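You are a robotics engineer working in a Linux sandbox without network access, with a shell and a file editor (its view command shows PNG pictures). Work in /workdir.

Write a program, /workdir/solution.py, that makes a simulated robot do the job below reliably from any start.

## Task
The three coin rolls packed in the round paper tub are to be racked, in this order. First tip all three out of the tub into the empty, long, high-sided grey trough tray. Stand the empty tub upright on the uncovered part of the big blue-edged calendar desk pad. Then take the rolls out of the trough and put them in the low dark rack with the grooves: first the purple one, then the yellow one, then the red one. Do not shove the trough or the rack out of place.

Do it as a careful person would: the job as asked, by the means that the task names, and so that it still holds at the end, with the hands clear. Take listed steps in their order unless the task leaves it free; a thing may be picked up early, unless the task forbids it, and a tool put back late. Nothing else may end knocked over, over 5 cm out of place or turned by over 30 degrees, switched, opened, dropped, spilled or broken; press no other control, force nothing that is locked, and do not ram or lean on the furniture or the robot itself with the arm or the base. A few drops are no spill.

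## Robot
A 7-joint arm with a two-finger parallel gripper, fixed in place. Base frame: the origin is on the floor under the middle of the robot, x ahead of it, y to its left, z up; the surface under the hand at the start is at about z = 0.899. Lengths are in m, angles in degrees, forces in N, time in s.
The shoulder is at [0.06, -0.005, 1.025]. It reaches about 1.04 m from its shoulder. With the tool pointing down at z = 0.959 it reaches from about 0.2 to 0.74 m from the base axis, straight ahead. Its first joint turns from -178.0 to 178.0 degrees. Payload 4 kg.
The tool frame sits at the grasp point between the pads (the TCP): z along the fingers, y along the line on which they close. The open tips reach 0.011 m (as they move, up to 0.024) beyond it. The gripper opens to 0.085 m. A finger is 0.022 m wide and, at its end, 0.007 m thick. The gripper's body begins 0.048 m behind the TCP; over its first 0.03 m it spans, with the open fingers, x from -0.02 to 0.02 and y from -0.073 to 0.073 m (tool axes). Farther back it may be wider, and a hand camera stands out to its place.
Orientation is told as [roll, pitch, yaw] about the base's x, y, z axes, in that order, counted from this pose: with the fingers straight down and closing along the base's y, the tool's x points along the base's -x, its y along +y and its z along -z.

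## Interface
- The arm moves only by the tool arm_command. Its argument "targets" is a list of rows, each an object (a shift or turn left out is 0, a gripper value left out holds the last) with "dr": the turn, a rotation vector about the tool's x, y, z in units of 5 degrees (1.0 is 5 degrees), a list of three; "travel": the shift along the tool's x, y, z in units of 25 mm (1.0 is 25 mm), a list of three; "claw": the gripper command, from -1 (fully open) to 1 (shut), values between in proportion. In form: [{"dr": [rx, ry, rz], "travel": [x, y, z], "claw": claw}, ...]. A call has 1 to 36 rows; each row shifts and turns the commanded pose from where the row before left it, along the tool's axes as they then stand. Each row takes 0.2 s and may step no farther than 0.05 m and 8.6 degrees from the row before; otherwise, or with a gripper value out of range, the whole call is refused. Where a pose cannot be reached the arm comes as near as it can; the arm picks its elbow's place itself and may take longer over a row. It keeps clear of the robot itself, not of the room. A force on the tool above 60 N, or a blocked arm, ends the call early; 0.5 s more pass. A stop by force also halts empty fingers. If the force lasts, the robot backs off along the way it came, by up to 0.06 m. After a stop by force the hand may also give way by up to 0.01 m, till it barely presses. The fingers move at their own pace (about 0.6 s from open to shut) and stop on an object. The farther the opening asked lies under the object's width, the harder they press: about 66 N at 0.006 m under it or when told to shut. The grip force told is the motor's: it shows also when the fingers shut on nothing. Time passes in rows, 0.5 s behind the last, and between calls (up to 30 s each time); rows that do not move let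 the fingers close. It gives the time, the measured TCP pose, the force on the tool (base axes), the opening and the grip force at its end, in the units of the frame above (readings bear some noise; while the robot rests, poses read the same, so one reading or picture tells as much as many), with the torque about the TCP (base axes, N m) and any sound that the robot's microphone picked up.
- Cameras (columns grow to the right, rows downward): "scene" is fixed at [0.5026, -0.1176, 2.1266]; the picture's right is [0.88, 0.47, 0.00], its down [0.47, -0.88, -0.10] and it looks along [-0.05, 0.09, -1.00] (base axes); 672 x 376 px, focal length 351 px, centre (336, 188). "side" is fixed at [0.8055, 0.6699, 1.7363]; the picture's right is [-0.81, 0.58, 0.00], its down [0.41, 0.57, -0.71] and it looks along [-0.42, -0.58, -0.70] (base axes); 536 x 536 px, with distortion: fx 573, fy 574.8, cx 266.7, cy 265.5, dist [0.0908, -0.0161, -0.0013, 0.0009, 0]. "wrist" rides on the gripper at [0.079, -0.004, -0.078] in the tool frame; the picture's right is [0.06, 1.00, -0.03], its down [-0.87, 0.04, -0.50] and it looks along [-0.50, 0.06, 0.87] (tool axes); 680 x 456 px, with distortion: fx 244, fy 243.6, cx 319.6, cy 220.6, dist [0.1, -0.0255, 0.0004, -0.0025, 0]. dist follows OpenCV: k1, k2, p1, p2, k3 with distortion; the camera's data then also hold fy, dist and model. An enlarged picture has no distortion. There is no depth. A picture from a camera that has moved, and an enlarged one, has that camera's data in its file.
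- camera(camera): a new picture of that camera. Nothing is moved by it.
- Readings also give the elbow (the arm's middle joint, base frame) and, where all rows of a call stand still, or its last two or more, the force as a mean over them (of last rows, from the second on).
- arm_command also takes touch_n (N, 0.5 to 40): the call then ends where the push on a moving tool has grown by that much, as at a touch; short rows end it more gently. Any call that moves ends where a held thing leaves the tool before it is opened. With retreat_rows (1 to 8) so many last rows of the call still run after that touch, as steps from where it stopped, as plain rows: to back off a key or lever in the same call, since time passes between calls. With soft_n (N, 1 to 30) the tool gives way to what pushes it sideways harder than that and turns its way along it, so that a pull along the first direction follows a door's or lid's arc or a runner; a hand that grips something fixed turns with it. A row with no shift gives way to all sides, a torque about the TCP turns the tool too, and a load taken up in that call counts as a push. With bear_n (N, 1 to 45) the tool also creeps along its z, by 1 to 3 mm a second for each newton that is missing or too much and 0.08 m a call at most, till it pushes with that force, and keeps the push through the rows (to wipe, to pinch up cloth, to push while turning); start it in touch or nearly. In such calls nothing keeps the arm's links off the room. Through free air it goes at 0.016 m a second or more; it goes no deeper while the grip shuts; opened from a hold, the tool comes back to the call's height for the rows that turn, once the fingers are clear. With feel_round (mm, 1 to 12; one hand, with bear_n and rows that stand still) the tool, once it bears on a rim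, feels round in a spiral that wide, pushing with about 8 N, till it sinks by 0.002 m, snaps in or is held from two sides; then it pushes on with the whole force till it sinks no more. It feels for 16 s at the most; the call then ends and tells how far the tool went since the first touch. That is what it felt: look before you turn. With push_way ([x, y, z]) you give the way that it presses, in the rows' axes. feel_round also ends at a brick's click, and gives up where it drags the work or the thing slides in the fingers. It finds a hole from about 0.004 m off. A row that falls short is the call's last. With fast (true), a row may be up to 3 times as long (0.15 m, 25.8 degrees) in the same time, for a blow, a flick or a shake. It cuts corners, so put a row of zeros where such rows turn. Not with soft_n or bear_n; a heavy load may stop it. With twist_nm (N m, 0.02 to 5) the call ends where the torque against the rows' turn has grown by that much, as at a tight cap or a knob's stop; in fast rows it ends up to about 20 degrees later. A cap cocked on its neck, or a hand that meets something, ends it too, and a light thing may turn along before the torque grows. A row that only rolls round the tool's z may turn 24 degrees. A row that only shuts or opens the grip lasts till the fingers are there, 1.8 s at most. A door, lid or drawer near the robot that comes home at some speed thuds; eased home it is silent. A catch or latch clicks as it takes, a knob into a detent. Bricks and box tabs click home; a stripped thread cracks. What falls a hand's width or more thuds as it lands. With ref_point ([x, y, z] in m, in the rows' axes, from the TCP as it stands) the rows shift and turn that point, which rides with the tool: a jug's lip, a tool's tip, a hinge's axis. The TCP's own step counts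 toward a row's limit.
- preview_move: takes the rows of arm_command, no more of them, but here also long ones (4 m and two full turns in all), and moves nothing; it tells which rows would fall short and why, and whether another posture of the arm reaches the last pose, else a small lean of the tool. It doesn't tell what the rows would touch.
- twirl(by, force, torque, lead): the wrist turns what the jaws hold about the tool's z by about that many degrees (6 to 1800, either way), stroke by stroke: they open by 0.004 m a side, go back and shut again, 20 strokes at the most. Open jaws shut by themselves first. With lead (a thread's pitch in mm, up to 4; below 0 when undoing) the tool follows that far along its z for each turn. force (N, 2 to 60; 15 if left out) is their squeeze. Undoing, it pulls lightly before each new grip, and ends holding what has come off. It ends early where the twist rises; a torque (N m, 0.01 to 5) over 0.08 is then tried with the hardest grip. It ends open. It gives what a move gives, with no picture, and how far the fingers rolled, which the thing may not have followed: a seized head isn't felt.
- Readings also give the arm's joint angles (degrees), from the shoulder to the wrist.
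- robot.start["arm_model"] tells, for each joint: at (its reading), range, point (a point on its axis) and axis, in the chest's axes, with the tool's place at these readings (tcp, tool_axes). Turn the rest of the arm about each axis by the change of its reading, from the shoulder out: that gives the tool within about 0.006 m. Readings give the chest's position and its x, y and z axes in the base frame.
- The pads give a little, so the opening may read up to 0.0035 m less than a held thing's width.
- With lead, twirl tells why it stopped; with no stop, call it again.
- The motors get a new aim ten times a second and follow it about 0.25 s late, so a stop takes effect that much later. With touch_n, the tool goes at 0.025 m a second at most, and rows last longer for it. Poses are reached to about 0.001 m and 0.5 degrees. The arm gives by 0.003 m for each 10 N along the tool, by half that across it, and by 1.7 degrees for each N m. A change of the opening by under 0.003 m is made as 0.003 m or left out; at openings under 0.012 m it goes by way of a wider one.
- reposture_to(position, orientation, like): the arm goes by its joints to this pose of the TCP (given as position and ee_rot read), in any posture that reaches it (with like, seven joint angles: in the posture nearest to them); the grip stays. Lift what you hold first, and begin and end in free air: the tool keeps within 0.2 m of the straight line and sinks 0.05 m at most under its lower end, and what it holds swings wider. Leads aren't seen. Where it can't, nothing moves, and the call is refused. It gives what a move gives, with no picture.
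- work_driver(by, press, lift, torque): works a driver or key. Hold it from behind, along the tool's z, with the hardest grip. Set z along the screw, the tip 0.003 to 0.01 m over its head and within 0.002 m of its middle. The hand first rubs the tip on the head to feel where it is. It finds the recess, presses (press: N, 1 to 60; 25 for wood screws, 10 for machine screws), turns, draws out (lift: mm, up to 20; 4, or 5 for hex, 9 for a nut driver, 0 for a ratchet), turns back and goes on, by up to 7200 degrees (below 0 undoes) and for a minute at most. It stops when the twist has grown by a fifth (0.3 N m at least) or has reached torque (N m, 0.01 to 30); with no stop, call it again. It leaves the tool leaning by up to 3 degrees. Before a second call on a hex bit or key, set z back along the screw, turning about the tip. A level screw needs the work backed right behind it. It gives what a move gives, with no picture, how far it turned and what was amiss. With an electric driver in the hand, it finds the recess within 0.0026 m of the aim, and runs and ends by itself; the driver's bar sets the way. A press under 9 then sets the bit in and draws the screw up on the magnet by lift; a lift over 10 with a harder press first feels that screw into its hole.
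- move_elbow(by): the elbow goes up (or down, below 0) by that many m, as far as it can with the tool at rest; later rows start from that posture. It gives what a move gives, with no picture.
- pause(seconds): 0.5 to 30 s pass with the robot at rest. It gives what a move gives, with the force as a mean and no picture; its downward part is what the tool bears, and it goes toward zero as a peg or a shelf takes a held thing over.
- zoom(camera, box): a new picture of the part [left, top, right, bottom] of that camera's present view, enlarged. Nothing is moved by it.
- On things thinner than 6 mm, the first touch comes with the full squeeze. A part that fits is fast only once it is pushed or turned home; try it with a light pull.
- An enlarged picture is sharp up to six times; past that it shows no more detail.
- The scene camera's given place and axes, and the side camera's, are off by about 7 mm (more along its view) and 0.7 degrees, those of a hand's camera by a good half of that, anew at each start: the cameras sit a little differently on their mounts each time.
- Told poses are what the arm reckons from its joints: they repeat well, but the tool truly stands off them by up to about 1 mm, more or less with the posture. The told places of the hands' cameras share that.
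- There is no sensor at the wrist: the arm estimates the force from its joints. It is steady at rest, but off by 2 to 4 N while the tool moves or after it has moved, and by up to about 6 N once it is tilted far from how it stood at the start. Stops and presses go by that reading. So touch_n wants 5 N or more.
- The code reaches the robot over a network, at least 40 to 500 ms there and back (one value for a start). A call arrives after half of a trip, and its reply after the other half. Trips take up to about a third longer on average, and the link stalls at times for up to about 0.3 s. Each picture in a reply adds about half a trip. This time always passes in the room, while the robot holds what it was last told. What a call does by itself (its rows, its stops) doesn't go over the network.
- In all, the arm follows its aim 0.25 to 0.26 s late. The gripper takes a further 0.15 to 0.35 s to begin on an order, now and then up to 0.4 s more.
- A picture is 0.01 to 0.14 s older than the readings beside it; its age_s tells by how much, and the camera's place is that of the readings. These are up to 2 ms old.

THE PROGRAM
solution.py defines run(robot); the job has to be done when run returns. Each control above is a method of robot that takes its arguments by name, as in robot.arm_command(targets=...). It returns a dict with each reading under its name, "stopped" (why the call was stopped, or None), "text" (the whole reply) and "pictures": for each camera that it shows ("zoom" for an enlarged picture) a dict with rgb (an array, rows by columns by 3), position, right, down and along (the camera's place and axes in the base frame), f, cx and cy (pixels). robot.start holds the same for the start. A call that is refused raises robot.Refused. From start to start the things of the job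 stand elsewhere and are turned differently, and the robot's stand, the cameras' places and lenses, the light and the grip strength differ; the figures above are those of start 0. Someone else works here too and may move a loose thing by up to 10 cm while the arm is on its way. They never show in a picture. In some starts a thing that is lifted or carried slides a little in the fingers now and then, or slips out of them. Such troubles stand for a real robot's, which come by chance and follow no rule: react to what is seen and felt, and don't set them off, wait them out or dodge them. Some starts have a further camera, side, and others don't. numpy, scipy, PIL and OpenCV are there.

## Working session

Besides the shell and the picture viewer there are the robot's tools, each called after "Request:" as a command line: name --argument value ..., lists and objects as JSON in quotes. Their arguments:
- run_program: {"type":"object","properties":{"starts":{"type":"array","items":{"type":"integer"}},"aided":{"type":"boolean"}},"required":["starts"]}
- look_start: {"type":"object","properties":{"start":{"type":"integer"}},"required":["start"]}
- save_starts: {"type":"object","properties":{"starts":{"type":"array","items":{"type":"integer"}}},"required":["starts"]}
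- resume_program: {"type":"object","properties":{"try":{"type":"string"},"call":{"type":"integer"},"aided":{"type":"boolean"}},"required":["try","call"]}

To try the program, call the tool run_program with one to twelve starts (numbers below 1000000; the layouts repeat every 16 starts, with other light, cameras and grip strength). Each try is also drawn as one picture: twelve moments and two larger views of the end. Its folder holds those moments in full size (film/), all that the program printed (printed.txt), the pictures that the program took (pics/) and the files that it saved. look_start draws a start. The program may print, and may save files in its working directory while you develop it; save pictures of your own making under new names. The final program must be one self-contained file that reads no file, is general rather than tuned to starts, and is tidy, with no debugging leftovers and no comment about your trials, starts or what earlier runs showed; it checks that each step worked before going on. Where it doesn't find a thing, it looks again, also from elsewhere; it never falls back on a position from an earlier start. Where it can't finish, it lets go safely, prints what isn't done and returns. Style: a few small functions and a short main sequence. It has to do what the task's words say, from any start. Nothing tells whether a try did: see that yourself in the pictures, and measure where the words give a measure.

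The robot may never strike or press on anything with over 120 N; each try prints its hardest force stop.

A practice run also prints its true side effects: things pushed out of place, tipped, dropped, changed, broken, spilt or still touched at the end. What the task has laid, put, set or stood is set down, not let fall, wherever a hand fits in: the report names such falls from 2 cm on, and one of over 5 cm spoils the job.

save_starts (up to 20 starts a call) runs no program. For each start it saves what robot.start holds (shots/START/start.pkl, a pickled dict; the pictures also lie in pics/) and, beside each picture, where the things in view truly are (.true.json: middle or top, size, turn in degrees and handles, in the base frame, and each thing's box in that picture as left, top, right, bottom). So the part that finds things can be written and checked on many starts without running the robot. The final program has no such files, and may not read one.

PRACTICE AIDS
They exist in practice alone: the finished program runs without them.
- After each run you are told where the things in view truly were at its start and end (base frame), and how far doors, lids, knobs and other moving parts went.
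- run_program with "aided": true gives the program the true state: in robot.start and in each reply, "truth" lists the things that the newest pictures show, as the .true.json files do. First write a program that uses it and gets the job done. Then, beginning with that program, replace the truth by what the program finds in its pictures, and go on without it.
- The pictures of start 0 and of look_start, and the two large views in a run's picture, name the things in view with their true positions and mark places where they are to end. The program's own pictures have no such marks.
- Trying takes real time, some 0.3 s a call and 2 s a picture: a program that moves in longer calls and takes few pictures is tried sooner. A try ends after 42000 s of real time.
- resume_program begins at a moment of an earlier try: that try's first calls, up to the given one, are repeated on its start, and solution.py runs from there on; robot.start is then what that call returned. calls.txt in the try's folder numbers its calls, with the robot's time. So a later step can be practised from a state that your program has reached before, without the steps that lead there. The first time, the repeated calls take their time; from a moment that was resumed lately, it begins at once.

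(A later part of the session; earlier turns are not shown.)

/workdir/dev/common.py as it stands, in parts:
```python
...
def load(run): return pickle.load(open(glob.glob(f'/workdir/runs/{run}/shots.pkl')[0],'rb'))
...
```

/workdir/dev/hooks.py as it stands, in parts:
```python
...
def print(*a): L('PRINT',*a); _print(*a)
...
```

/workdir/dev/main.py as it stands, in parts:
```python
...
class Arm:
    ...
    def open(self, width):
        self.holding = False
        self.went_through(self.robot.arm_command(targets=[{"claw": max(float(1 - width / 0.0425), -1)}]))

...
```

```bash
cd /workdir && sed -n 405,775p dev/main_v10.py
```

```text
def patches(kind, view):
    """The areas of a picture that have a roll's colour, as flat coordinates."""
    _, hue, saturation = appearance(blur(view.image(), 0.8))
    mask = cv2.morphologyEx(coloured(kind, hue, saturation).astype(np.uint8), cv2.MORPH_OPEN, np.ones((3, 3)))
    mask = cv2.morphologyEx(mask, cv2.MORPH_CLOSE, np.ones((5, 5)))
    return [cv2.undistortPoints(blob[:, None, ::-1].astype(float), view.lens, view.dist)[:, 0]
            for blob in blobs(mask) if len(blob) > 80]


def long_axis(points):
    return np.linalg.svd(points - points.mean(0), full_matrices=False)[2][0]


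def fit_roll(kind, sightings, rest):
    """Fit a cylinder to (view, patch) pairs, level at height rest if it can: the roll, the share that fits."""
    directions = np.array([heading(a)[:2] for a in range(0, 360, 10)]).T
    ring = np.radians(np.arange(0, 360, 6))[:, None]
    extents = [(patch @ directions).max(0) for _, patch in sightings]

    def roll_of(x, y, yaw, rise=0.0, pitch=0.0):
        return Roll(kind, rest * UP + np.array([x, y, rise]) / 1000, turn(heading(yaw - 90), pitch) @ heading(yaw))

    def misfit(numbers):
        _, centre, axis = roll_of(*numbers)
        side = heading(numbers[2] + 90)
        normals, gaps = np.cos(ring) * side + np.sin(ring) * np.cross(axis, side), []
        for (view, _), extent in zip(sightings, extents):
            front = kind.radius * normals[normals @ (view.origin - centre) > 0]
            ends = centre + np.vstack([front + axis * kind.length / 2, front - axis * kind.length / 2])
            gaps.append((extent - (view.flat(ends) @ directions).max(0)) * ((centre - view.origin) @ view.axes[:, 2]))
        gaps = 1000 * np.concatenate(gaps)
        return np.r_[np.where(gaps < 0, 0.6, 1.0) * gaps, numbers[3:] / 4]

    view, patch = sightings[0]
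    seen = view.on_plane(patch, rest + kind.radius / 2)
    level, fits = np.r_[1000 * seen.mean(0)[:2], bearing(long_axis(seen))], []
    foot = view.on_plane(patch, rest + kind.length / 2).mean(0)
    standing = np.r_[1000 * foot[:2], level[2], 1000 * (kind.length / 2 - kind.radius), 90]
    for numbers in (level, np.r_[level, 0, 0], standing):
        for scale in (3, 1):
            fit = least_squares(misfit, numbers, loss="cauchy", f_scale=scale)
            numbers = fit.x
        if roll_of(*numbers).centre[2] > rest - 0.003:
            fits.append((roll_of(*numbers), np.mean(np.abs(fit.fun) < 1.5)))
    return max(fits, key=lambda fit: fit[1] + 0.2 * (fit is fits[0]))


# ---------------------------------------------------------------- the workplace

class Workplace:
    """The arm, its cameras and what they have found."""

    def __init__(self, robot):
        self.robot, self.arm = robot, Arm(robot)
        self.counter, self.mount, self.places, self.rolls = ROUGH_COUNTER, np.zeros(6), {}, {}
        self.pinch = None
        self.first_view = View(robot.start["pictures"]["scene"], on_hand=False)
        (p, R), wrist = self.arm.pose, robot.start["pictures"]["wrist"]
        self.camera = R.T @ (wrist["position"] - p)
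        self.squint = np.degrees(np.arcsin(-R[:, 0] @ wrist["along"])) - 12

    def view(self, camera="wrist"):
        picture = self.robot.camera(camera=camera)["pictures"][camera]
        return View(picture, self.mount) if camera == "wrist" else View(picture, on_hand=False)

    def look(self, target, yaw, distance=0.22, slant=0):
        """A hand picture of target, from above or slanting along yaw, or as nearly so as can be."""
        self.arm.rise(self.counter + 0.11)
        outward = np.cross(heading(azimuth(target)), UP)
        for lean, side in itertools.product((0, 12, 24, 36), (0, 180)):
            frame = turn(outward, lean) @ turn(UP, yaw + side) @ turn([0, -1, 0], slant)
            R = frame @ DOWN @ turn([0, 1, 0], self.squint)
            if self.arm.fly((target + distance * frame[:, 2] - R @ self.camera, R)):
                return self.view()
        raise Trouble("the hand camera cannot get over the place to be looked at")

    def overviews(self):
        """Sets of views that cover the counter, each from somewhere else, with the area covered."""
        area = np.array([0.45, 0.0, self.counter]), (0.4, 0.85)
        yield [self.view("scene")], *area
        yield [self.look(at_height(SHOULDER + 0.48 * heading(angle), self.counter), angle - 180, 0.34)
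               for angle in (50, 15, -20, -55)], *area
        yield [self.view("scene")], *area

    def best_match(self, thing, views, *area):
        """The likeliest place in the views or in the first picture, where the arm hid other parts."""
        return max((search(thing, v, *area) for v in (views, [self.first_view])), key=lambda match: match[0])[1]

    def guesses(self, thing):
        """Likely places of a thing: where it last was, then the best matches in overviews."""
        if thing in self.places:
            yield self.places[thing]
        for views, centre, half in self.overviews():
            avoid = [self.best_match(RACK, views, centre, half).foot] if thing is TROUGH else []
            for _ in range(2):
                place = self.best_match(thing, views, centre, half, avoid)
                avoid.append(place.foot)
                yield place

    def spot(self, thing, view, near):
        """Note where a hand picture shows the thing, close to near; tells whether it does."""
        score, place = search(thing, [view], at_height(near, self.counter), (0.12 + thing.length / 2,) * 2)
        doubt, spacing = {TUB: (0.018, 60), TROUGH: (0.012, 180), RACK: (GROOVE, 180)}[thing]
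        shifts = [0] + [doubt * heading(place.yaw + angle) for angle in range(0, 360, spacing)]
        fits = [refine(thing, view, place._replace(foot=place.foot + shift)) for shift in shifts]
        place, share = max(fits, key=lambda fit: fit[1])
        if score + share < thing.least_match:
            return False
        self.places[thing] = place
        return True

    def locate(self, thing):
        """Find a thing from close above; gives the picture."""
        for attempt, guess in enumerate(self.guesses(thing)):
            distance = (0.19 if thing is TUB else 0.22) + 0.01 * attempt
            for _ in range(3):
                outward = azimuth(guess.foot)
                yaw = outward - 50 if thing is TUB else wrap(guess.yaw + 90, outward - 270, 180)
                view = self.look(at_height(guess.foot, self.counter + thing.height), yaw, distance)
                if not self.spot(thing, view, guess.foot):
                    break
                if apart(self.places[thing].foot, guess.foot) < 0.04:
                    return view
                guess = self.places[thing]
        raise Trouble(f"the {thing.name} was not found")

    def still_there(self, thing):
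        """Whether a hand picture from here shows the thing's edges where it was found."""
        view, place = self.view(), self.places[thing]
        least = 0.5 if thing is TUB else 0.25
        if thing is TROUGH:  # mostly hidden by the held tub, so no place nearby may fit better
            least = max(least, 0.9 * refine(thing, view, place)[1])
        return refine(thing, view, place, steps=[0.0007])[1] > least

    def pad_spots(self):
        """A bare spot of the desk pad from each overview that shows one."""
        for views, centre, half in self.overviews():
            spot = bare_pad_spot(views, centre + PAD * UP, half)
            if spot is not None:
                yield spot
        raise Trouble("the desk pad was not found")

    def survey(self):
        """Take the counter's height and the hand camera's mount from the desk pad's print."""
        looks = ((-215, 0.05, 0.2, -5), (-130, 0, 0.31, 12), (-45, -0.03, 0.25, 38))
        for spot in self.pad_spots():
            outward = azimuth(spot)
            result = calibrate([self.look(spot + shift * heading(outward), outward + side, distance, slant).picture
                                for side, shift, distance, slant in looks], spot)
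            if result:
                self.counter, self.mount = result[0] - PAD, result[1]
                return

    def holder(self, point):
        """The tray that a point lies over, or None."""
        for tray in (TROUGH, RACK):
            if tray in self.places and beyond(tray, self.places[tray], point) < 0:
                return tray
        return None

    def rest(self, kind, point):
        """The height of the middle of a roll that lies flat at point."""
        return self.counter + kind.radius + (FLOOR if self.holder(point) else 0)

    def sighting(self, kind, view, near, within):
        """The largest patch of a roll's colour that lies within some distance of near, or None."""
        for patch in patches(kind, view):
            if apart(view.on_plane(patch, near[2]).mean(0), near) < within:
                return view, patch
        return None

    def note_rolls(self, view, near):
        """Note the rolls that a picture shows in the same tray as near, or else close to it."""
        tray, sightings = self.holder(near), {}
        for kind in KINDS:
            for patch in patches(kind, view):
                where = view.on_plane(patch, self.counter + 0.02).mean(0)
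                if self.holder(where) is tray and (tray or apart(where, near) < 0.08):
                    roll, share = fit_roll(kind, [(view, patch)], self.rest(kind, where))
                    if share > (0.3 if tray else 0.75):
                        self.rolls[kind], sightings[kind] = roll, (view, patch)
                        break
        return sightings

    def roll_guesses(self, kind):
        """Where a roll last was, the two trays, then wherever its colour has newly appeared."""
        if kind in self.rolls:
            yield self.rolls[kind].centre
        yield self.places[TROUGH].foot
        yield self.places[RACK].foot
        for views, centre, half in self.overviews():
            (points, now), (_, before) = (top_view(v, centre + 0.02 * UP, half) for v in (views, [self.first_view]))
            old = blur(coloured(kind, *appearance(before)[1:]), 2 + 4 * views[0].on_hand) > 0.05
            for blob in blobs(coloured(kind, *appearance(now)[1:]) & ~old)[:3]:
                yield points[tuple(blob.T)].mean(0)

    def find_roll(self, kind):
        """Look until a roll is seen; gives the sightings of it and its neighbours."""
        for guess in self.roll_guesses(kind):
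            tray = self.holder(guess)
            view = self.locate(tray) if tray else self.look(guess, azimuth(guess) - 180)
            sightings = self.note_rolls(view, self.places[tray].foot if tray else guess)
            if kind in sightings:
                return sightings
        raise Trouble(f"the {kind.name} roll was not found")

    def besides(self, kind):
        return [roll for roll in self.rolls.values() if roll.kind is not kind]

    def is_racked(self, kind):
        roll, rack = self.rolls[kind], self.places[RACK]
        along, across, _ = local(roll.centre, rack)
        return (self.holder(roll.centre) is RACK and abs(roll.axis @ heading(rack.yaw)) < 0.2 and abs(across) < 0.035
                and abs(along % GROOVE - GROOVE / 2) < 0.011)

    def clearance(self, points, target, rolls=()):
        """How far points stay from the counter, trays and rolls, coming down beside target."""
        gaps = [points[:, 2] - self.counter - (FLOOR if self.holder(target) else 0)]
        for tray in {TROUGH, RACK} & set(self.places):
            along, _, height = local(points, self.places[tray]).T
            out = beyond(tray, self.places[tray], points)
            gaps.append(np.maximum(-out - WALL if self.holder(target) is tray else out, height - tray.height))
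            if tray is RACK and self.holder(target) is RACK:
                gaps.append(np.maximum(np.abs(wrap(along, -GROOVE / 2, GROOVE)) - WALL / 2, height - RIB))
        for kind, centre, axis in rolls:
            along = (points - centre) @ axis
            off = points - centre - np.outer(along, axis)
            off[:, 2] = np.maximum(off[:, 2], 0)
            gaps.append(np.maximum(np.abs(along) - kind.length / 2, np.linalg.norm(off, axis=1) - kind.radius))
        return np.min(gaps)


def beyond(tray, place, points):
    """How far points lie outside a tray's outline (negative inside)."""
    return (np.abs(local(points, place)[..., :2]) - [tray.length / 2, tray.width / 2]).max(-1)


# ---------------------------------------------------------------- the hand's shape

def fingertip(width):
    """How far the fingertips reach beyond the TCP at an opening."""
    return np.sqrt(0.0575 ** 2 - (width / 2 - 0.0057) ** 2) - 0.033


def fingers(width):
    sections = [(0, 0.0075, 0.011)] + [(back, 0.0145, 0.011) for back in (0.007, 0.015, 0.023, 0.031, 0.039)]
    sections += [(0.043, 0.023, 0.0195), (0.05, 0.034, 0.0195)]
    return np.array([(x * half, side * (width / 2 + y * thick), fingertip(width) - back)
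                     for back, thick, half in sections
                     for x in (-1, -0.5, 0, 0.5, 1) for y in (0, 0.5, 1) for side in (-1, 1)])


HAND_BODY = np.vstack([list(itertools.product(*box)) for box in (
    ((-0.02, 0.02), (-0.073, 0.073), (-0.048, -0.078)),
    ((0.07, 0.11), (-0.022, 0.022), (-0.078, -0.118)),
    ((-0.05, 0.04), (-0.045, 0.045), (-0.078, -0.115)),
    ((-0.05, 0.09), (-0.045, 0.045), (-0.15, -0.3)))])


def placed(points, pose):
    return points @ pose[1].T + pose[0]


# ---------------------------------------------------------------- the tub

def rim_pinch(slant):
    """The tool's pose that pinches the wall opposite the lip, in the rim's frame (x towards the lip)."""
    tangent = heading(90)
    up_wall = turn(tangent, -7) @ UP
    y = np.cross(tangent, up_wall)
    z = turn(y, slant) @ -up_wall
    x = np.cross(y, z)
    corner = 0.049 * heading(180) - 0.031 * up_wall + 0.001 * tangent
    return corner + 0.011 * x - fingertip(0) * z, np.c_[x, y, z]


def holding(pinch, rim, rotation):
    """The tool's pose when the pinched tub has its rim's middle at rim, turned by rotation."""
    return rim + rotation @ pinch[0], rotation @ pinch[1]


def pouring_way(work, pinch, veer):
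    """Poses that tip the tub over its lip, as low in the trough as is clear of the walls."""
    trough = work.places[TROUGH]
    direction = wrap(trough.yaw, -150, 90)
    lengthwise = abs(wrap(direction - trough.yaw, -90, 180)) < 45
    aim = trough.foot + 0.05 * heading(direction)
    run_ups = (0.07, 0.07, 0.095, 0.12) if lengthwise else (0.05, 0.05, 0.058, 0.065)
    shell = np.array([(0.056 - 0.2 * depth) * heading(a) - depth * UP
                      for a in range(0, 360, 10) for depth in np.linspace(0, TUB.height, 12)])
    way = []
    for tilt in (0, 20, 40, 60, 72, 82, 90, 97, 107, 115):
        rotation = turn(UP, direction + veer) @ turn([0, 1, 0], tilt)
        lip = aim - heading(direction + veer) * np.interp(tilt, (0, 85, 100, 115), run_ups)
        for height in np.arange(np.interp(tilt, (0, 30, 60, 82), (0.15, 0.125, 0.08, 0.03)), 0.2, 0.002):
            rim = lip + height * UP - TUB.width / 2 * rotation[:, 0]
            pose = holding(pinch, rim, rotation)
            solid = np.vstack([placed(shell, (rim, rotation)), placed(np.vstack([fingers(0), HAND_BODY]), pose)])
            if work.clearance(solid, trough.foot) > 0.008:
                break
        way.append(pose)
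    return way


def packing(work, view, foot):
    """The bearing of the rolls that lie in the tub, or None if it is empty."""
    inside, total = foot + 0.025 * UP, 0j
    for kind in KINDS:
        sighting = work.sighting(kind, view, inside, 0.04)
        if sighting:
            seen = view.on_plane(sighting[1], inside[2])
            total += np.sqrt(len(seen)) * np.exp(2j * np.radians(bearing(long_axis(seen))))
    return np.degrees(np.angle(total)) / 2 if total else None


def tub_plans(work, packed):
    """Ways to handle the tub, best first: the pinch, the pose that takes it, and the pour."""
    foot = work.places[TUB].foot
    facing = azimuth(foot) - 40 if packed is None else wrap(packed + 90, azimuth(foot) - 130, 180)
    for skew, slant, veer in itertools.product((0, 180, -25, 25, -60, 60), (33, 41, 24), (0, -10)):
        pinch = rim_pinch(slant)
        pose = holding(pinch, foot + TUB.height * UP, turn(UP, facing + skew))
        if work.clearance(placed(np.vstack([fingers(0.019), HAND_BODY]), pose), foot) > 0.003:
            pour = [raised(pose, 0.08)] * 2 if packed is None else pouring_way(work, pinch, veer)
            yield pinch, pose, pour
            yield pinch, pose, pour[:-1]


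def take_tub(work, packed):
    """Pinch the tub's wall in a way that lets it be tipped, and lift it; gives the pour, or None."""
    arm, foot = work.arm, work.places[TUB].foot
    arm.open(0.019)
    for pinch, pose, pour in tub_plans(work, packed):
        hover, lifted = (foot + TUB.height * UP - pose[1] @ [0.03, 0.02, 0.125], pose[1]), raised(pose, 0.08)
        if arm.fly(hover) and arm.reaches([pose, lifted] + path(lifted, pour[0]) + pour[1:]):
            work.pinch = pinch
            break
    else:
        raise Trouble("the tub cannot be handled where it stands")
    if work.still_there(TUB):
        arm.follow([(pose[0] + 0.05 * UP + 0.12 * at_height(pose[0] - foot, 0), pose[1])])
        if arm.feel(pose) < 0.01:
            arm.close()
        if arm.carry([lifted], step=0.015):
            return pour
        arm.open(0.018)
    return None


def held_tub(work):
    """The place of the upright tub in the hand."""
    offset, rotation = work.pinch
    return Place(placed(-offset @ rotation, work.arm.pose) - TUB.height * UP, 0)


def tip_out(work, pour):
    """Tip the held tub, slowly where the rolls leave it, and right it; tells whether it is empty."""
    arm = work.arm
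    if arm.carry(pour[1:6], angle=5):
        arm.carry(pour[6:], step=0.008, angle=0.5)
    return (arm.carry([raised(arm.pose, 0.04), raised(pour[3], 0.04), pour[0]])
            and packing(work, work.view(), held_tub(work).foot) is None)


def empty_tub(work):
    """Tip the rolls into the trough. If that is not possible at once, put the tub back and start anew."""
    arm, doubted = work.arm, None
    for _ in range(6):
        work.locate(TROUGH)
        packed = packing(work, work.locate(TUB), work.places[TUB].foot)
```

```bash
cd /workdir && cat dev/p16.py dev/p17.py dev/p18.py dev/p14a.py; cat dev/sm.py; cat dev/ends.py; ls runs | tail -20
```

```text
def _run(robot):
    work,arm,true,show=_setup(robot); kind=KINDS[1]
    for rep,(w,press) in enumerate([(0.015,0.003),(0.015,0.0015),(0.0,0.003),(0.015,0.003)]):
        roll=true(kind); show(kind,'start %s %s'%(w,press))
        ahead=heading(bearing(roll.axis)+90); ahead*=np.sign(ahead@(work.places[TROUGH].foot-roll.centre))
        top=roll.centre+(kind.radius+fingertip(0.015))*UP+0.002*ahead
        R=min((R for R,_ in frames(roll.axis,True,())),key=lambda R:abs(wrist_angle((top,R))))
        arm.open(w)
        if rep==0: arm.fly((top+0.05*UP,R)); robot.camera(camera='wrist')
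        else: arm.follow([(top+0.01*UP,R)])
        arm.feel((top-0.007*UP,R)); show(kind,'touch')
        p=arm.pose[0]-press*UP
        for i in range(0,4):
            arm.follow([(p+0.005*i*ahead,R)]); show(kind,i)
        robot.camera(camera='wrist')
        arm.follow([raised(arm.pose,0.015)],step=0.005); show(kind,'up')
def _run(robot):
    work,arm,true,show=_setup(robot); kind=KINDS[2]
    for rep,(d,under) in enumerate([(-0.004,0.002),(-0.003,0.002),(-0.002,0.002),(-0.001,0.002),(-0.003,0.0035),(-0.002,0.0035),(-0.001,0.0035),(-0.002,0.02)]):
        roll=true(kind); show(kind,'START %s %s'%(d,under))
        ahead=rolling_way(roll,work.places[TROUGH].foot-roll.centre)
        R=least_wound(roll.centre,[(R,l) for R,l in frames(roll.axis,False,(44,)) if R[:,2]@ahead<-.3])
        pose=(roll.centre-(fingertip(.0214)-d)*R[:,2],R)
        arm.open(0.0244)
        if rep==0: arm.fly(backed(pose,0.06)); robot.camera(camera='wrist')
        else: arm.follow([backed(pose,0.02)])
        arm.feel(pose); arm.follow([pose]); show(kind,'in')
        arm.open(0.0214-under); show(kind,'closed')
        arm.follow([(pose[0]+0.004*UP+0.002*ahead,R),(pose[0]+0.004*UP+0.015*ahead,R)],step=0.008); show(kind,'carried')
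        arm.follow([(pose[0]+0.003*UP,R),pose],step=0.008)
        arm.open(0.0254); arm.follow([backed(pose,0.02)])
def _run(robot):
    work,arm,true,show=_setup(robot); kind=KINDS[1]
    for rep,(press) in enumerate([0.002,0.003,0.004]):
        roll=true(kind); show(kind,'START %s'%(press))
        ahead=rolling_way(roll,work.places[TROUGH].foot-roll.centre)
        top=roll.centre+(kind.radius+fingertip(0.015))*UP+0.002*ahead
        R=least_wound(top,frames(roll.axis,True,()))
        arm.open(0.015)
        if rep==0: arm.fly((top+0.05*UP,R)); robot.camera(camera='wrist')
        else: arm.follow([(top+0.01*UP,R)])
        arm.feel((top-0.007*UP,R)); show(kind,'touch')
        p=at_height(top,arm.pose[0][2])
        for i in range(4):
            arm.follow([(p+(0.005*i+x)*ahead+z*UP,R) for x,z in ((0,.004),(0,.001),(.008,-press),(.016,.001),(.016,.004))],step=0.003); show(kind,i)
        arm.follow([raised(arm.pose,0.01)],step=0.005)

def _setup(robot):
    robot.start=dict(robot.start); robot.start['pictures']={c:robot.camera(camera=c)['pictures'][c] for c in ('scene','wrist')}
    work=Workplace(robot); arm=work.arm
    z=work.counter=_T['narrow tray']['foot_top_z'][0]
    def true(kind):
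        work.places[TROUGH]=Place(at_height(_T['narrow tray']['centre'],z),_T['narrow tray']['yaw']+90)
        t=_T[_N[kind.name]]; return Roll(kind,at_height(t['centre'],z+FLOOR+kind.radius),heading(t['yaw']))
    def show(kind,tag=''):
        r=true(kind); tr=work.places[TROUGH]
        L('P',tag,'trough',np.round(1000*tr.foot[:2]).astype(int).tolist(),'roll',np.round(1000*local(r.centre,tr)[:2]).astype(int).tolist(),round(wrap(bearing(r.axis)-tr.yaw,0,180)),'spin',_T[_N[kind.name]]['tilt'],'tcp',1000*local(arm.measured()[0],tr),'F',arm.reply['wrist_force'],'w',arm.reply['grip_width'],'g',arm.reply['grasp_force'])
    return work,arm,true,show
import sys,glob,re
for d in sorted(glob.glob(f'/workdir/runs/{sys.argv[1]}*')):
    print('==',d.split('/')[-1]); seen=set(); worst={}; ref=0; pv=0; qm=0; tilts=[]
    for l in open(d+'/log.txt'):
        l=l.rstrip().replace('np.float64','').replace('array','')
        m=re.search(r'E (refine|search|roll) (\w+) (?:(\d) )?([\d.]+)(?: err \[([^\]]*)\])?',l)
        if m:
            e=max(abs(float(x)) for x in m[5].split()) if m[5] else 0
            if m[1]=='search': continue
            k=m[2] if m[1]=='refine' else 'roll'+m[3]; w=worst.setdefault(k,[0,9]); w[0]=max(w[0],e); w[1]=min(w[1],float(m[4]))
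            if e>5 and k!='roll1' or e>8: print(l[:120])
            continue
        if 'E grasps' in l:
            if l in seen: continue
            seen.add(l)
            k=l.split()[3]
            if k in seen and 'None' not in l or k!='purple' and 'TIP' not in l and 'None' not in l: continue
            seen.add(k); print((l if k=='purple' or 'None' in l or 'TIP' in l else l.split('in trough')[0]).replace("'",'').replace('  ',' ')[:210]); continue
        if 'tub in hand' in l: tilts.append(re.search(r'tilt (\d+)',l)[1]); continue
        m=re.search(r' g (\d+) F',l); qm=max(qm,int(m[1])) if m else qm
        if 'refused' in l: ref+=1; continue
        if 'preview' in l: pv+=1; continue
        if 'STOP' in l and 'as much as was asked' in l: continue
        if re.search('STOP|NUDGED|moved|PRINT|CRASH|hook|sound',l): print(re.sub(r' q \[[^\]]*\]','',l)[:200])
        if 'real' in l: print(l,'grip',qm,'tilts',*tilts,'refused',ref,'previews',pv,{k:(round(v[0],1),v[1]) for k,v in worst.items()})
import glob,cv2,sys,numpy as np
ims=[]
for d in sorted(glob.glob(f'/workdir/runs/{sys.argv[1]}*')):
    print(d.split('/')[-1],open(d+'/printed.txt').read().strip().replace('\n',' | '))
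    f=cv2.imread(d+'/film.png')
    a=cv2.resize(cv2.imread(sorted(glob.glob(d+'/film/*'))[-1]),(400,225)); b=cv2.imread(sorted(glob.glob(d+'/pics/*wrist.png'))[-1])
    cv2.putText(a,d.split('start')[-1],(5,20),0,.7,(0,255,255),2)
    ims+=[cv2.resize(i,(260,150)) for i in (a,b)]
while len(ims)%6: ims.append(np.zeros_like(ims[0]))
cv2.imwrite('/tmp/m.png',np.vstack([np.hstack(ims[i:i+6]) for i in range(0,len(ims),6)]))
049_start310009
049_start310010
049_start310012
049_start310014
049_start310015
050_start310001
051_start310001
052_start310001
053_start310001
054_start147
054_start310001
054_start45
054_start53
054_start64
054_start72
054_start73
054_start86
055_start45
056_start310001
057_start45
```

```bash
cd /workdir && grep ' P ' runs/056_start310001/log.txt | cut -c1-220; sed -n 370,405p dev/main_v10.py
```

```text
313.6 P START -0.004 0.002 trough [468, -82] roll [-136, 25] 90 spin 0 tcp [  2.9  47.2 165.7] F [-1.2, -2.4, -1.6] w 0.0708 g 0.0
325.6 P in trough [468, -82] roll [-136, 25] 90 spin 0 tcp [-115.6   25.3   40. ] F [-4.6, -2.6, 14.9] w 0.0241 g 0.0
326.8 P closed trough [469, -82] roll [-136, 26] 90 spin 0 tcp [-116.3   26.5   38.3] F [-1.5, -2.7, 10.4] w 0.0188 g 0.0
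328.0 P carried trough [469, -82] roll [-136, 26] 90 spin 0 tcp [-100.3   26.4   39. ] F [-1.7, -2.4, 3.3] w 0.0188 g 0.0
331.8 P START -0.003 0.002 trough [469, -82] roll [-136, 26] 90 spin 0 tcp [-100.9   26.2   47.6] F [-0.3, -3.5, -1.7] w 0.0252 g 0.1
335.5 P in trough [469, -82] roll [-136, 26] 90 spin 0 tcp [-115.2   24.7   40.5] F [0.1, 1.3, 15.8] w 0.0244 g 0.0
336.8 P closed trough [469, -82] roll [-136, 26] 90 spin 0 tcp [-116.8   24.9   39. ] F [2.5, -1.8, 10.2] w 0.0191 g 0.1
337.9 P carried trough [468, -82] roll [-136, 25] 90 spin 0 tcp [-101.2   24.5   37.4] F [1.3, 0.8, 13.2] w 0.0191 g 0.1
341.8 P START -0.002 0.002 trough [468, -82] roll [-137, 26] 90 spin 0 tcp [-103.9   26.6   41.7] F [0.1, -1.0, -1.7] w 0.0255 g 0.4
345.7 P in trough [469, -82] roll [-137, 26] 90 spin 0 tcp [-117.7   26.9   39.5] F [-2.6, -0.3, 15.1] w 0.0249 g 0.0
346.7 P closed trough [469, -83] roll [-136, 27] 90 spin 0 tcp [-116.4   27.1   37.7] F [-1.0, -1.9, 10.7] w 0.0183 g 0.0
347.9 P carried trough [469, -83] roll [-136, 27] 90 spin 0 tcp [-102.1   27.6   38.8] F [-4.7, 0.4, 19.0] w 0.0183 g 0.0
351.9 P START -0.001 0.002 trough [469, -83] roll [-137, 26] 90 spin 0 tcp [-104.6   27.3   42.1] F [-0.9, -2.2, 2.2] w 0.0255 g 0.0
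355.4 P in trough [469, -84] roll [-136, 26] 90 spin 0 tcp [-116.7   26.2   38.4] F [-2.4, -0.5, 17.7] w 0.0252 g 0.1
356.4 P closed trough [469, -85] roll [-136, 26] 90 spin 0 tcp [-116.    26.4   36.5] F [-1.4, -1.0, 13.8] w 0.0188 g 0.1
357.6 P carried trough [469, -84] roll [-137, 26] 90 spin 0 tcp [-103.9   26.6   39. ] F [-2.6, -5.5, 8.6] w 0.0188 g 0.1
361.6 P START -0.003 0.0035 trough [469, -84] roll [-137, 26] 90 spin 0 tcp [-102.9   26.2   45.5] F [-1.0, -0.6, -2.3] w 0.0252 g 0.2
365.4 P in trough [469, -85] roll [-136, 26] 90 spin 0 tcp [-115.6   26.7   33.5] F [-0.2, 2.3, 1.3] w 0.0252 g 0.1
366.4 P closed trough [469, -85] roll [-136, 26] 90 spin 0 tcp [-116.3   26.8   33.9] F [-1.1, 1.9, 3.1] w 0.0197 g 24.5
367.6 P carried trough [469, -85] roll [-120, 28] 90 spin 0 tcp [-100.9   27.1   36.5] F [-3.0, -3.4, -2.4] w 0.0197 g 23.7
371.6 P START -0.002 0.0035 trough [469, -85] roll [-135, 26] 90 spin 0 tcp [-101.8   27.    47.2] F [-0.8, -1.5, -3.7] w 0.0261 g 0.1
375.8 P in trough [469, -85] roll [-135, 26] 90 spin 0 tcp [-116.2   26.    33.7] F [-1.4, -0.2, -0.3] w 0.0261 g 0.1
377.0 P closed trough [469, -85] roll [-135, 26] 90 spin 0 tcp [-116.3   26.1   33.8] F [-1.4, -0.7, -0.7] w 0.0197 g 13.1
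378.2 P carried trough [469, -85] roll [-120, 27] 90 spin 0 tcp [-101.5   26.3   37.6] F [-1.0, -2.2, -2.0] w 0.0197 g 12.8
381.4 P START -0.001 0.0035 trough [469, -85] roll [-135, 26] 90 spin 0 tcp [-102.    26.3   47.8] F [-1.8, -2.6, -0.9] w 0.0252 g 0.2
385.2 P in trough [469, -85] roll [-135, 26] 90 spin 0 tcp [-116.5   26.3   33.6] F [-0.1, 0.4, 2.2] w 0.0252 g 0.0
386.4 P closed trough [469, -85] roll [-135, 27] 90 spin 0 tcp [-117.    26.6   33.7] F [-0.1, -0.8, 2.5] w 0.02 g 24.9
387.6 P carried trough [469, -85] roll [-120, 27] 90 spin 0 tcp [-101.9   26.3   36.3] F [-1.6, -2.0, -3.3] w 0.02 g 24.2
391.7 P START -0.002 0.02 trough [469, -85] roll [-136, 26] 90 spin 0 tcp [-102.5   26.6   46.4] F [-0.2, -0.9, -3.1] w 0.0255 g 0.0
396.0 P in trough [469, -86] roll [-135, 26] 90 spin 0 tcp [-116.6   26.2   34. ] F [-1.6, 0.4, -0.9] w 0.0252 g 0.1
397.2 P closed trough [469, -86] roll [-135, 26] 90 spin 1 tcp [-116.4   26.4   34.4] F [-1.9, 0.6, -0.1] w 0.0197 g 87.8
398.0 P carried trough [470, -98] roll [-136, 28] 90 spin 0 tcp [-94.9  28.8  37.4] F [0.1, -1.2, -1.7] w 0.0 g 61.6
def calibrate(pictures, spot):
    """The height of the printed surface round spot and the hand camera's mount, or None."""
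    features = []
    for view in map(View, pictures):
        points, image = top_view([view], spot, (0.16, 0.16), 0.0007)
        detail = image.mean(-1) - cv2.GaussianBlur(image.mean(-1), (0, 0), 6)
        keys, marks = cv2.SIFT_create(2500, contrastThreshold=0.02).detectAndCompute(
            np.clip(128 + 400 * np.nan_to_num(detail), 0, 255).astype(np.uint8), None)
        if len(keys) < 20:
            return None
        where = points[0, 0] + 0.0007 * np.array([(key.pt[1], key.pt[0], 0) for key in keys])
        features.append((where, marks, view.flat(where)))
    pairs = []
    for (i, a), (j, b) in itertools.combinations(enumerate(features), 2):
        near = (apart(a[0][:, None], b[0]) < 0.035).astype(np.uint8)
        matches = [m[0] for m in cv2.BFMatcher().knnMatch(a[1], b[1], 2, mask=near)
                   if len(m) == 2 and m[0].distance < 0.7 * m[1].distance]
        pairs.append((i, a[2][[m.queryIdx for m in matches]], j, b[2][[m.trainIdx for m in matches]]))

    def misfit(x):
        views = [View(picture, x[1:]) for picture in pictures]
        gaps = [views[j].flat(views[i].on_plane(a, x[0])) - b for i, a, j, b in pairs]
        return np.r_[250 * np.vstack(gaps).ravel(), x[1:4] / 0.003, x[4:] / 0.004]

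    x = np.r_[spot[2], np.zeros(6)]
    for scale in (5, 1.5, 0.6):
        fit = least_squares(misfit, x, loss="cauchy", f_scale=scale, x_scale=1e-3)
        x = fit.x
    agreeing = (np.abs(fit.fun[:-6]).reshape(-1, 2).max(1, initial=0) < 1).sum()
    return (x[0], x[1:]) if agreeing >= 40 else None


def coloured(kind, hue, saturation):
    return (saturation > kind.saturation) & (hue > kind.hues[0]) & (hue < kind.hues[1])
```

```bash
cd /workdir && ls runs/056_start310001 runs/056_start310001/film runs/056_start310001/pics | head -60; grep -v ' P ' runs/056_start310001/log.txt | cut -c1-230 | head -70
```

```text
runs/056_start310001:
calls.txt
film
film.png
log.txt
pics
printed.txt
shots.pkl
solution.py

runs/056_start310001/film:
00_313s.png
01_314s.png
02_314s.png
03_331s.png
04_331s.png
05_349s.png
06_349s.png
07_368s.png
08_368s.png
09_388s.png
10_388s.png
11_401s.png

runs/056_start310001/pics:
256_wrist.json
256_wrist.png
257_scene.json
257_scene.png
258_wrist.json
258_wrist.png
265_wrist.json
265_wrist.png
313.6   #1 picture 0 scene
313.6   #2 picture 1 wrist
315.6   #3 arm_co 1 [0.4217, -0.0727, 1.0642] q [-20, -4, -7, 109, -2, 57, 5] w 0.0249 g 0 F [-1.1, -2.3, -1.7] 
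316.7   #5 arm_co 2 [0.4217, -0.0733, 1.1204] q [-20, -5, -6, 100, -2, 67, 5] w 0.0249 g 0 F [0.2, 0.2, -2.7] 
319.6   #6 repost 0 [0.433, -0.1519, 1.1198] q [14, 14, 8, 92, 40, 88, -21] w 0.0249 g 0 F [-2.5, -1.7, -1.3] 
321.5   #8 arm_co 6 [0.4324, -0.1535, 0.9765] q [14, 24, 8, 108, 43, 68, -39] w 0.0249 g 0 F [-0.7, -1.7, -0.6] 
321.5   #9 picture 2 wrist
324.8   #10 arm_co 7 [0.4266, -0.1913, 0.9393] q [10, 27, 10, 112, 47, 59, -40] w 0.0249 g 0 F [-1.4, -3.8, 0.6] STOP stopped in row 7: the force on the tool changed by as much as was asked; the commanded pose now lies on the row'
325.6   #11 arm_co 1 [0.4269, -0.193, 0.938] q [10, 27, 10, 112, 46, 59, -39] w 0.0241 g 0 F [-4.6, -2.6, 14.9] 
326.8   #12 arm_co 1 [0.4266, -0.1935, 0.9363] q [10, 27, 10, 113, 47, 58, -40] w 0.0188 g 0 F [-1.5, -2.7, 10.4] 
328.0   #13 arm_co 3 [0.4289, -0.1776, 0.937] q [12, 28, 10, 112, 46, 60, -42] w 0.0188 g 0 F [-1.7, -2.4, 3.3] 
329.2   #14 arm_co 3 [0.4272, -0.1928, 0.9365] q [10, 27, 10, 112, 47, 59, -40] w 0.0188 g 0 F [-1.0, -0.9, 12.0] 
331.0   #15 arm_co 1 [0.4268, -0.1934, 0.9378] q [10, 27, 10, 112, 46, 59, -39] w 0.0249 g 0 F [-0.8, -2.5, 3.3] 
331.8   #16 arm_co 1 [0.429, -0.1783, 0.9456] q [12, 27, 10, 111, 46, 62, -40] w 0.0252 g 0 F [-0.3, -3.5, -1.7] 
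332.6   #17 arm_co 1 [0.4292, -0.1784, 0.9455] q [12, 27, 10, 111, 46, 62, -40] w 0.0252 g 0 F [-0.3, -3.5, -1.8] 
333.4   #18 arm_co 1 [0.4288, -0.1793, 0.9451] q [12, 27, 10, 111, 46, 62, -40] w 0.0252 g 0 F [-0.6, -2.2, -1.3] 
334.7   #19 arm_co 3 [0.428, -0.1852, 0.9391] q [11, 27, 10, 112, 46, 60, -41] w 0.0252 g 0 F [-0.8, -1.2, -0.9] STOP stopped in row 3: the force on the tool changed by as much as was asked; the commanded pose now lies on the row'
335.5   #20 arm_co 1 [0.4285, -0.1926, 0.9385] q [10, 27, 10, 112, 46, 59, -39] w 0.0244 g 0 F [0.1, 1.3, 15.8] 
336.8   #21 arm_co 1 [0.4281, -0.1942, 0.937] q [10, 27, 10, 112, 46, 58, -40] w 0.0191 g 0 F [2.5, -1.8, 10.2] 
337.9   #22 arm_co 3 [0.4297, -0.1788, 0.9354] q [12, 28, 10, 112, 46, 60, -41] w 0.0191 g 0 F [1.3, 0.8, 13.2] 
339.2   #23 arm_co 3 [0.4278, -0.1942, 0.9364] q [10, 27, 10, 112, 46, 58, -40] w 0.0188 g 0 F [2.0, 0.2, 25.6] 
341.0   #24 arm_co 1 [0.4277, -0.1947, 0.9383] q [9, 26, 10, 112, 46, 58, -39] w 0.0252 g 0 F [-0.6, -2.7, 2.0] 
341.8   #25 arm_co 1 [0.4272, -0.1812, 0.9397] q [12, 28, 10, 112, 46, 61, -41] w 0.0255 g 0 F [0.1, -1.0, -1.7] 
342.6   #26 arm_co 1 [0.4266, -0.182, 0.9395] q [12, 28, 10, 112, 46, 61, -41] w 0.0255 g 0 F [0.0, -1.1, -1.3] 
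343.4   #27 arm_co 1 [0.4278, -0.1828, 0.9464] q [11, 26, 10, 112, 46, 61, -40] w 0.0255 g 0 F [-1.3, -1.3, -1.7] 
344.9   #28 arm_co 3 [0.426, -0.1913, 0.9392] q [10, 27, 10, 112, 46, 59, -40] w 0.0255 g 0 F [0.4, -2.1, -2.6] STOP stopped in row 3: the force on the tool changed by as much as was asked; the commanded pose now lies on the row's
345.7   #29 arm_co 1 [0.426, -0.1948, 0.9375] q [10, 27, 10, 112, 46, 59, -39] w 0.0249 g 0 F [-2.6, -0.3, 15.1] 
346.7   #30 arm_co 1 [0.426, -0.1945, 0.9357] q [10, 27, 10, 112, 46, 58, -40] w 0.0183 g 0 F [-1.0, -1.9, 10.7] 
347.9   #31 arm_co 3 [0.4275, -0.1803, 0.9368] q [12, 27, 10, 112, 46, 60, -41] w 0.0183 g 0 F [-4.7, 0.4, 19.0] 
349.1   #32 arm_co 3 [0.4267, -0.1948, 0.935] q [10, 27, 11, 113, 47, 58, -40] w 0.018 g 0 F [-3.0, 1.4, 26.5] 
351.1   #33 arm_co 1 [0.4263, -0.1951, 0.9366] q [10, 27, 10, 113, 46, 58, -39] w 0.0255 g 0 F [-1.7, -2.6, 4.2] 
351.9   #34 arm_co 1 [0.4274, -0.1828, 0.9401] q [12, 27, 10, 112, 46, 60, -42] w 0.0255 g 0 F [-0.9, -2.2, 2.2] 
352.6   #35 arm_co 1 [0.4274, -0.1824, 0.9402] q [12, 27, 10, 112, 46, 60, -42] w 0.0255 g 0 F [-1.4, -2.1, 1.9] 
353.5   #36 arm_co 1 [0.4275, -0.1847, 0.9397] q [12, 28, 10, 112, 46, 60, -41] w 0.0255 g 0 F [-1.9, -2.1, 1.8] 
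354.6   #37 arm_co 3 [0.4281, -0.1861, 0.939] q [12, 27, 10, 112, 46, 60, -41] w 0.0255 g 0 F [-0.5, -3.3, 2.5] STOP stopped in row 2: the force on the tool changed by as much as was asked; the commanded pose now lies on the row's
355.4   #38 arm_co 1 [0.4268, -0.1959, 0.9364] q [10, 27, 11, 112, 47, 58, -40] w 0.0252 g 0 F [-2.4, -0.5, 17.7] 
356.4   #39 arm_co 1 [0.4267, -0.1962, 0.9345] q [10, 27, 11, 113, 47, 58, -40] w 0.0188 g 0 F [-1.4, -1.0, 13.8] 
357.6   #40 arm_co 3 [0.4282, -0.1832, 0.937] q [12, 28, 10, 112, 46, 60, -41] w 0.0188 g 0 F [-2.6, -5.5, 8.6] 
358.8   #41 arm_co 3 [0.4268, -0.1959, 0.9342] q [10, 28, 11, 113, 47, 58, -40] w 0.0188 g 0 F [1.2, -0.6, 13.6] 
360.8   #42 arm_co 1 [0.4268, -0.1964, 0.9364] q [10, 27, 11, 113, 46, 58, -40] w 0.0252 g 0 F [0.0, -2.3, 3.9] 
361.6   #43 arm_co 1 [0.4287, -0.1822, 0.9435] q [12, 27, 10, 112, 46, 61, -41] w 0.0252 g 0 F [-1.0, -0.6, -2.3] 
362.4   #44 arm_co 1 [0.4286, -0.1823, 0.9433] q [12, 27, 10, 112, 46, 61, -41] w 0.0252 g 0 F [-1.1, -0.7, -2.3] 
363.2   #45 arm_co 1 [0.4286, -0.1824, 0.9446] q [12, 27, 10, 112, 46, 61, -41] w 0.0252 g 0 F [-0.7, -0.6, -1.9] 
364.6   #46 arm_co 3 [0.4264, -0.1959, 0.9316] q [11, 28, 11, 113, 48, 58, -42] w 0.0252 g 0 F [-0.4, 2.2, 1.4] 
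365.4   #47 arm_co 1 [0.4265, -0.1958, 0.9315] q [11, 28, 11, 113, 48, 58, -42] w 0.0252 g 0 F [-0.2, 2.3, 1.3] 
366.4   #48 arm_co 1 [0.4263, -0.1964, 0.9319] q [11, 28, 11, 113, 48, 58, -42] w 0.0197 g 24 F [-1.1, 1.9, 3.1] 
367.6   #49 arm_co 3 [0.4281, -0.1811, 0.9345] q [13, 28, 11, 112, 46, 60, -42] w 0.0197 g 24 F [-3.0, -3.4, -2.4] 
368.8   #50 arm_co 3 [0.4266, -0.1957, 0.9321] q [11, 28, 11, 113, 48, 58, -42] w 0.0197 g 24 F [-0.3, -0.9, 1.0] 
370.9   #51 arm_co 1 [0.4266, -0.1957, 0.9321] q [11, 28, 11, 113, 48, 58, -42] w 0.0261 g 0 F [-1.1, -0.3, -1.5] 
371.6   #52 arm_co 1 [0.4281, -0.1821, 0.9452] q [12, 27, 11, 112, 46, 61, -41] w 0.0261 g 0 F [-0.8, -1.5, -3.7] 
372.4   #53 arm_co 1 [0.4281, -0.1823, 0.9449] q [12, 27, 11, 112, 46, 61, -41] w 0.0261 g 0 F [-0.9, -1.6, -3.7] 
373.2   #54 arm_co 1 [0.4291, -0.1817, 0.9436] q [12, 27, 11, 111, 46, 61, -41] w 0.0261 g 0 F [-0.9, -0.9, -3.4] 
374.9   #55 arm_co 3 [0.4266, -0.1934, 0.9322] q [11, 28, 11, 113, 47, 59, -42] w 0.0261 g 0 F [-1.1, -1.4, -2.1] STOP stopped in row 3: the force on the tool changed by as much as was asked; the commanded pose now lies on the row
375.8   #56 arm_co 1 [0.4271, -0.1965, 0.9317] q [10, 28, 11, 113, 47, 58, -41] w 0.0261 g 0 F [-1.4, -0.2, -0.3] 
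377.0   #57 arm_co 1 [0.427, -0.1965, 0.9318] q [10, 28, 11, 113, 47, 58, -41] w 0.0197 g 13 F [-1.4, -0.7, -0.7] 
378.2   #58 arm_co 3 [0.4288, -0.1818, 0.9356] q [12, 28, 11, 112, 46, 60, -41] w 0.0197 g 13 F [-1.0, -2.2, -2.0] 
379.4   #59 arm_co 3 [0.4266, -0.1966, 0.932] q [11, 28, 11, 113, 47, 58, -41] w 0.0197 g 13 F [-0.9, -0.9, -0.9] 
380.6   #60 arm_co 1 [0.4266, -0.1967, 0.9315] q [11, 28, 11, 113, 47, 58, -41] w 0.0252 g 0 F [-1.3, -1.0, 1.3] 
381.4   #61 arm_co 1 [0.4288, -0.1824, 0.9458] q [12, 26, 10, 111, 45, 61, -39] w 0.0252 g 0 F [-1.8, -2.6, -0.9] 
382.2   #62 arm_co 1 [0.4288, -0.1827, 0.9457] q [12, 27, 10, 111, 45, 61, -39] w 0.0252 g 0 F [-1.9, -2.6, -1.4] 
383.0   #63 arm_co 1 [0.4281, -0.1841, 0.9448] q [12, 27, 10, 111, 45, 61, -39] w 0.0252 g 0 F [-1.7, -2.1, -1.2] 
384.4   #64 arm_co 3 [0.4267, -0.1965, 0.9316] q [10, 28, 11, 113, 47, 58, -40] w 0.0252 g 0 F [-0.4, 0.7, 2.6] 
385.2   #65 arm_co 1 [0.4267, -0.1967, 0.9316] q [10, 28, 11, 113, 47, 58, -40] w 0.0252 g 0 F [-0.1, 0.4, 2.2] 
386.4   #66 arm_co 1 [0.4264, -0.1972, 0.9317] q [10, 28, 11, 113, 47, 58, -40] w 0.02 g 25 F [-0.1, -0.8, 2.5] 
387.6   #67 arm_co 3 [0.4288, -0.1823, 0.9343] q [12, 28, 11, 112, 46, 59, -41] w 0.02 g 24 F [-1.6, -2.0, -3.3] 
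388.8   #68 arm_co 3 [0.4264, -0.1972, 0.9317] q [10, 28, 11, 113, 47, 58, -40] w 0.02 g 25 F [-2.9, -0.9, 0.4] 
390.9   #69 arm_co 1 [0.4263, -0.1971, 0.9318] q [10, 28, 11, 113, 47, 58, -40] w 0.0252 g 0 F [-2.8, -0.8, -2.0] 
391.7   #70 arm_co 1 [0.4284, -0.1828, 0.9444] q [12, 27, 11, 111, 45, 61, -40] w 0.0255 g 0 F [-0.2, -0.9, -3.1] 
392.5   #71 arm_co 1 [0.4281, -0.1829, 0.9449] q [12, 27, 11, 111, 45, 61, -39] w 0.0255 g 0 F [-0.1, -1.1, -2.8] 
393.3   #72 arm_co 1 [0.4288, -0.184, 0.9457] q [12, 26, 11, 111, 45, 61, -39] w 0.0255 g 0 F [-0.6, -1.2, -3.1] 
```

View /workdir/runs/056_start310001/film.png

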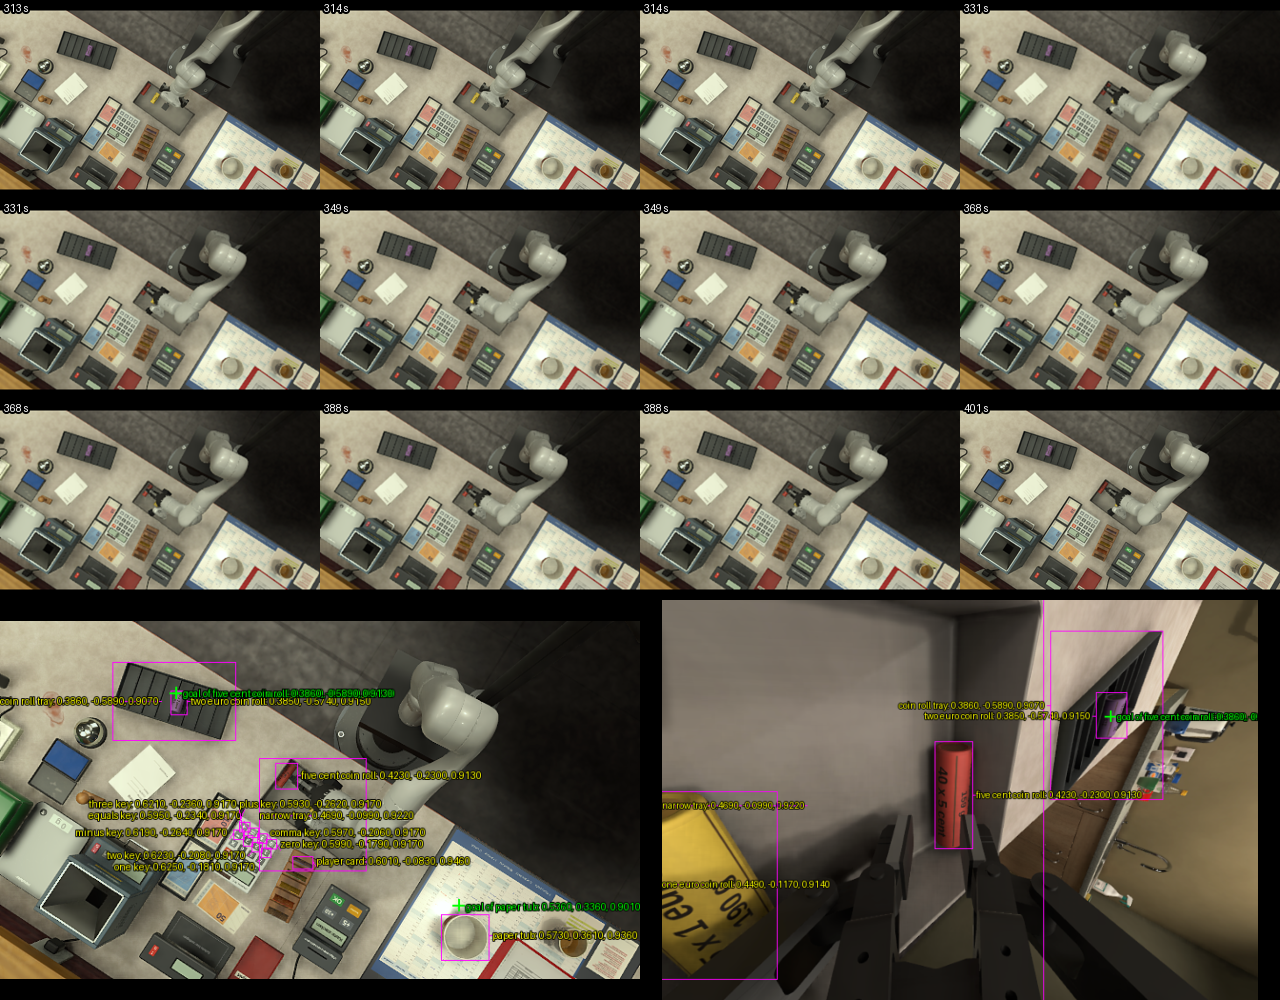

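```bash
cd /workdir && python -c "
import pickle
S=pickle.load(open('runs/056_start310001/shots.pkl','rb'))
for s in S: 
    print({k:(v['centre'],v['yaw']) for k,v in s['truth'].items() if 'coin roll' in k or 'narrow' in k})
"; grep END runs/056_start310001/log.txt
```

```text
{'narrow tray': ([0.468, -0.082, 0.922], -8.0), 'two euro coin roll': ([0.385, -0.574, 0.915], 11.0), 'coin roll tray': ([0.386, -0.589, 0.907], 100.0), 'one euro coin roll': ([0.442, -0.146, 0.914], -6.0), 'five cent coin roll': ([0.424, -0.213, 0.913], 172.0)}
{'narrow tray': ([0.468, -0.082, 0.922], -8.0), 'two euro coin roll': ([0.385, -0.574, 0.915], 11.0), 'coin roll tray': ([0.386, -0.589, 0.907], 100.0), 'one euro coin roll': ([0.442, -0.146, 0.914], -6.0), 'five cent coin roll': ([0.424, -0.213, 0.913], 172.0)}
{'narrow tray': ([0.468, -0.082, 0.922], -8.0), 'two euro coin roll': ([0.385, -0.574, 0.915], 11.0), 'coin roll tray': ([0.386, -0.589, 0.907], 100.0), 'one euro coin roll': ([0.442, -0.146, 0.914], -6.0), 'five cent coin roll': ([0.424, -0.213, 0.913], 172.0)}
401.3 END tub [0.573, 0.361, 0.936] -130.0 0
401.3 END trough [0.469, -0.099, 0.922] -8.0 0
401.3 END rack [0.386, -0.589, 0.907] 100.0 0
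401.3 END purple [0.385, -0.574, 0.915] 11.0 146
401.3 END yellow [0.449, -0.117, 0.914] -6.0 144
401.3 END red [0.423, -0.23, 0.913] 172.0 0
```

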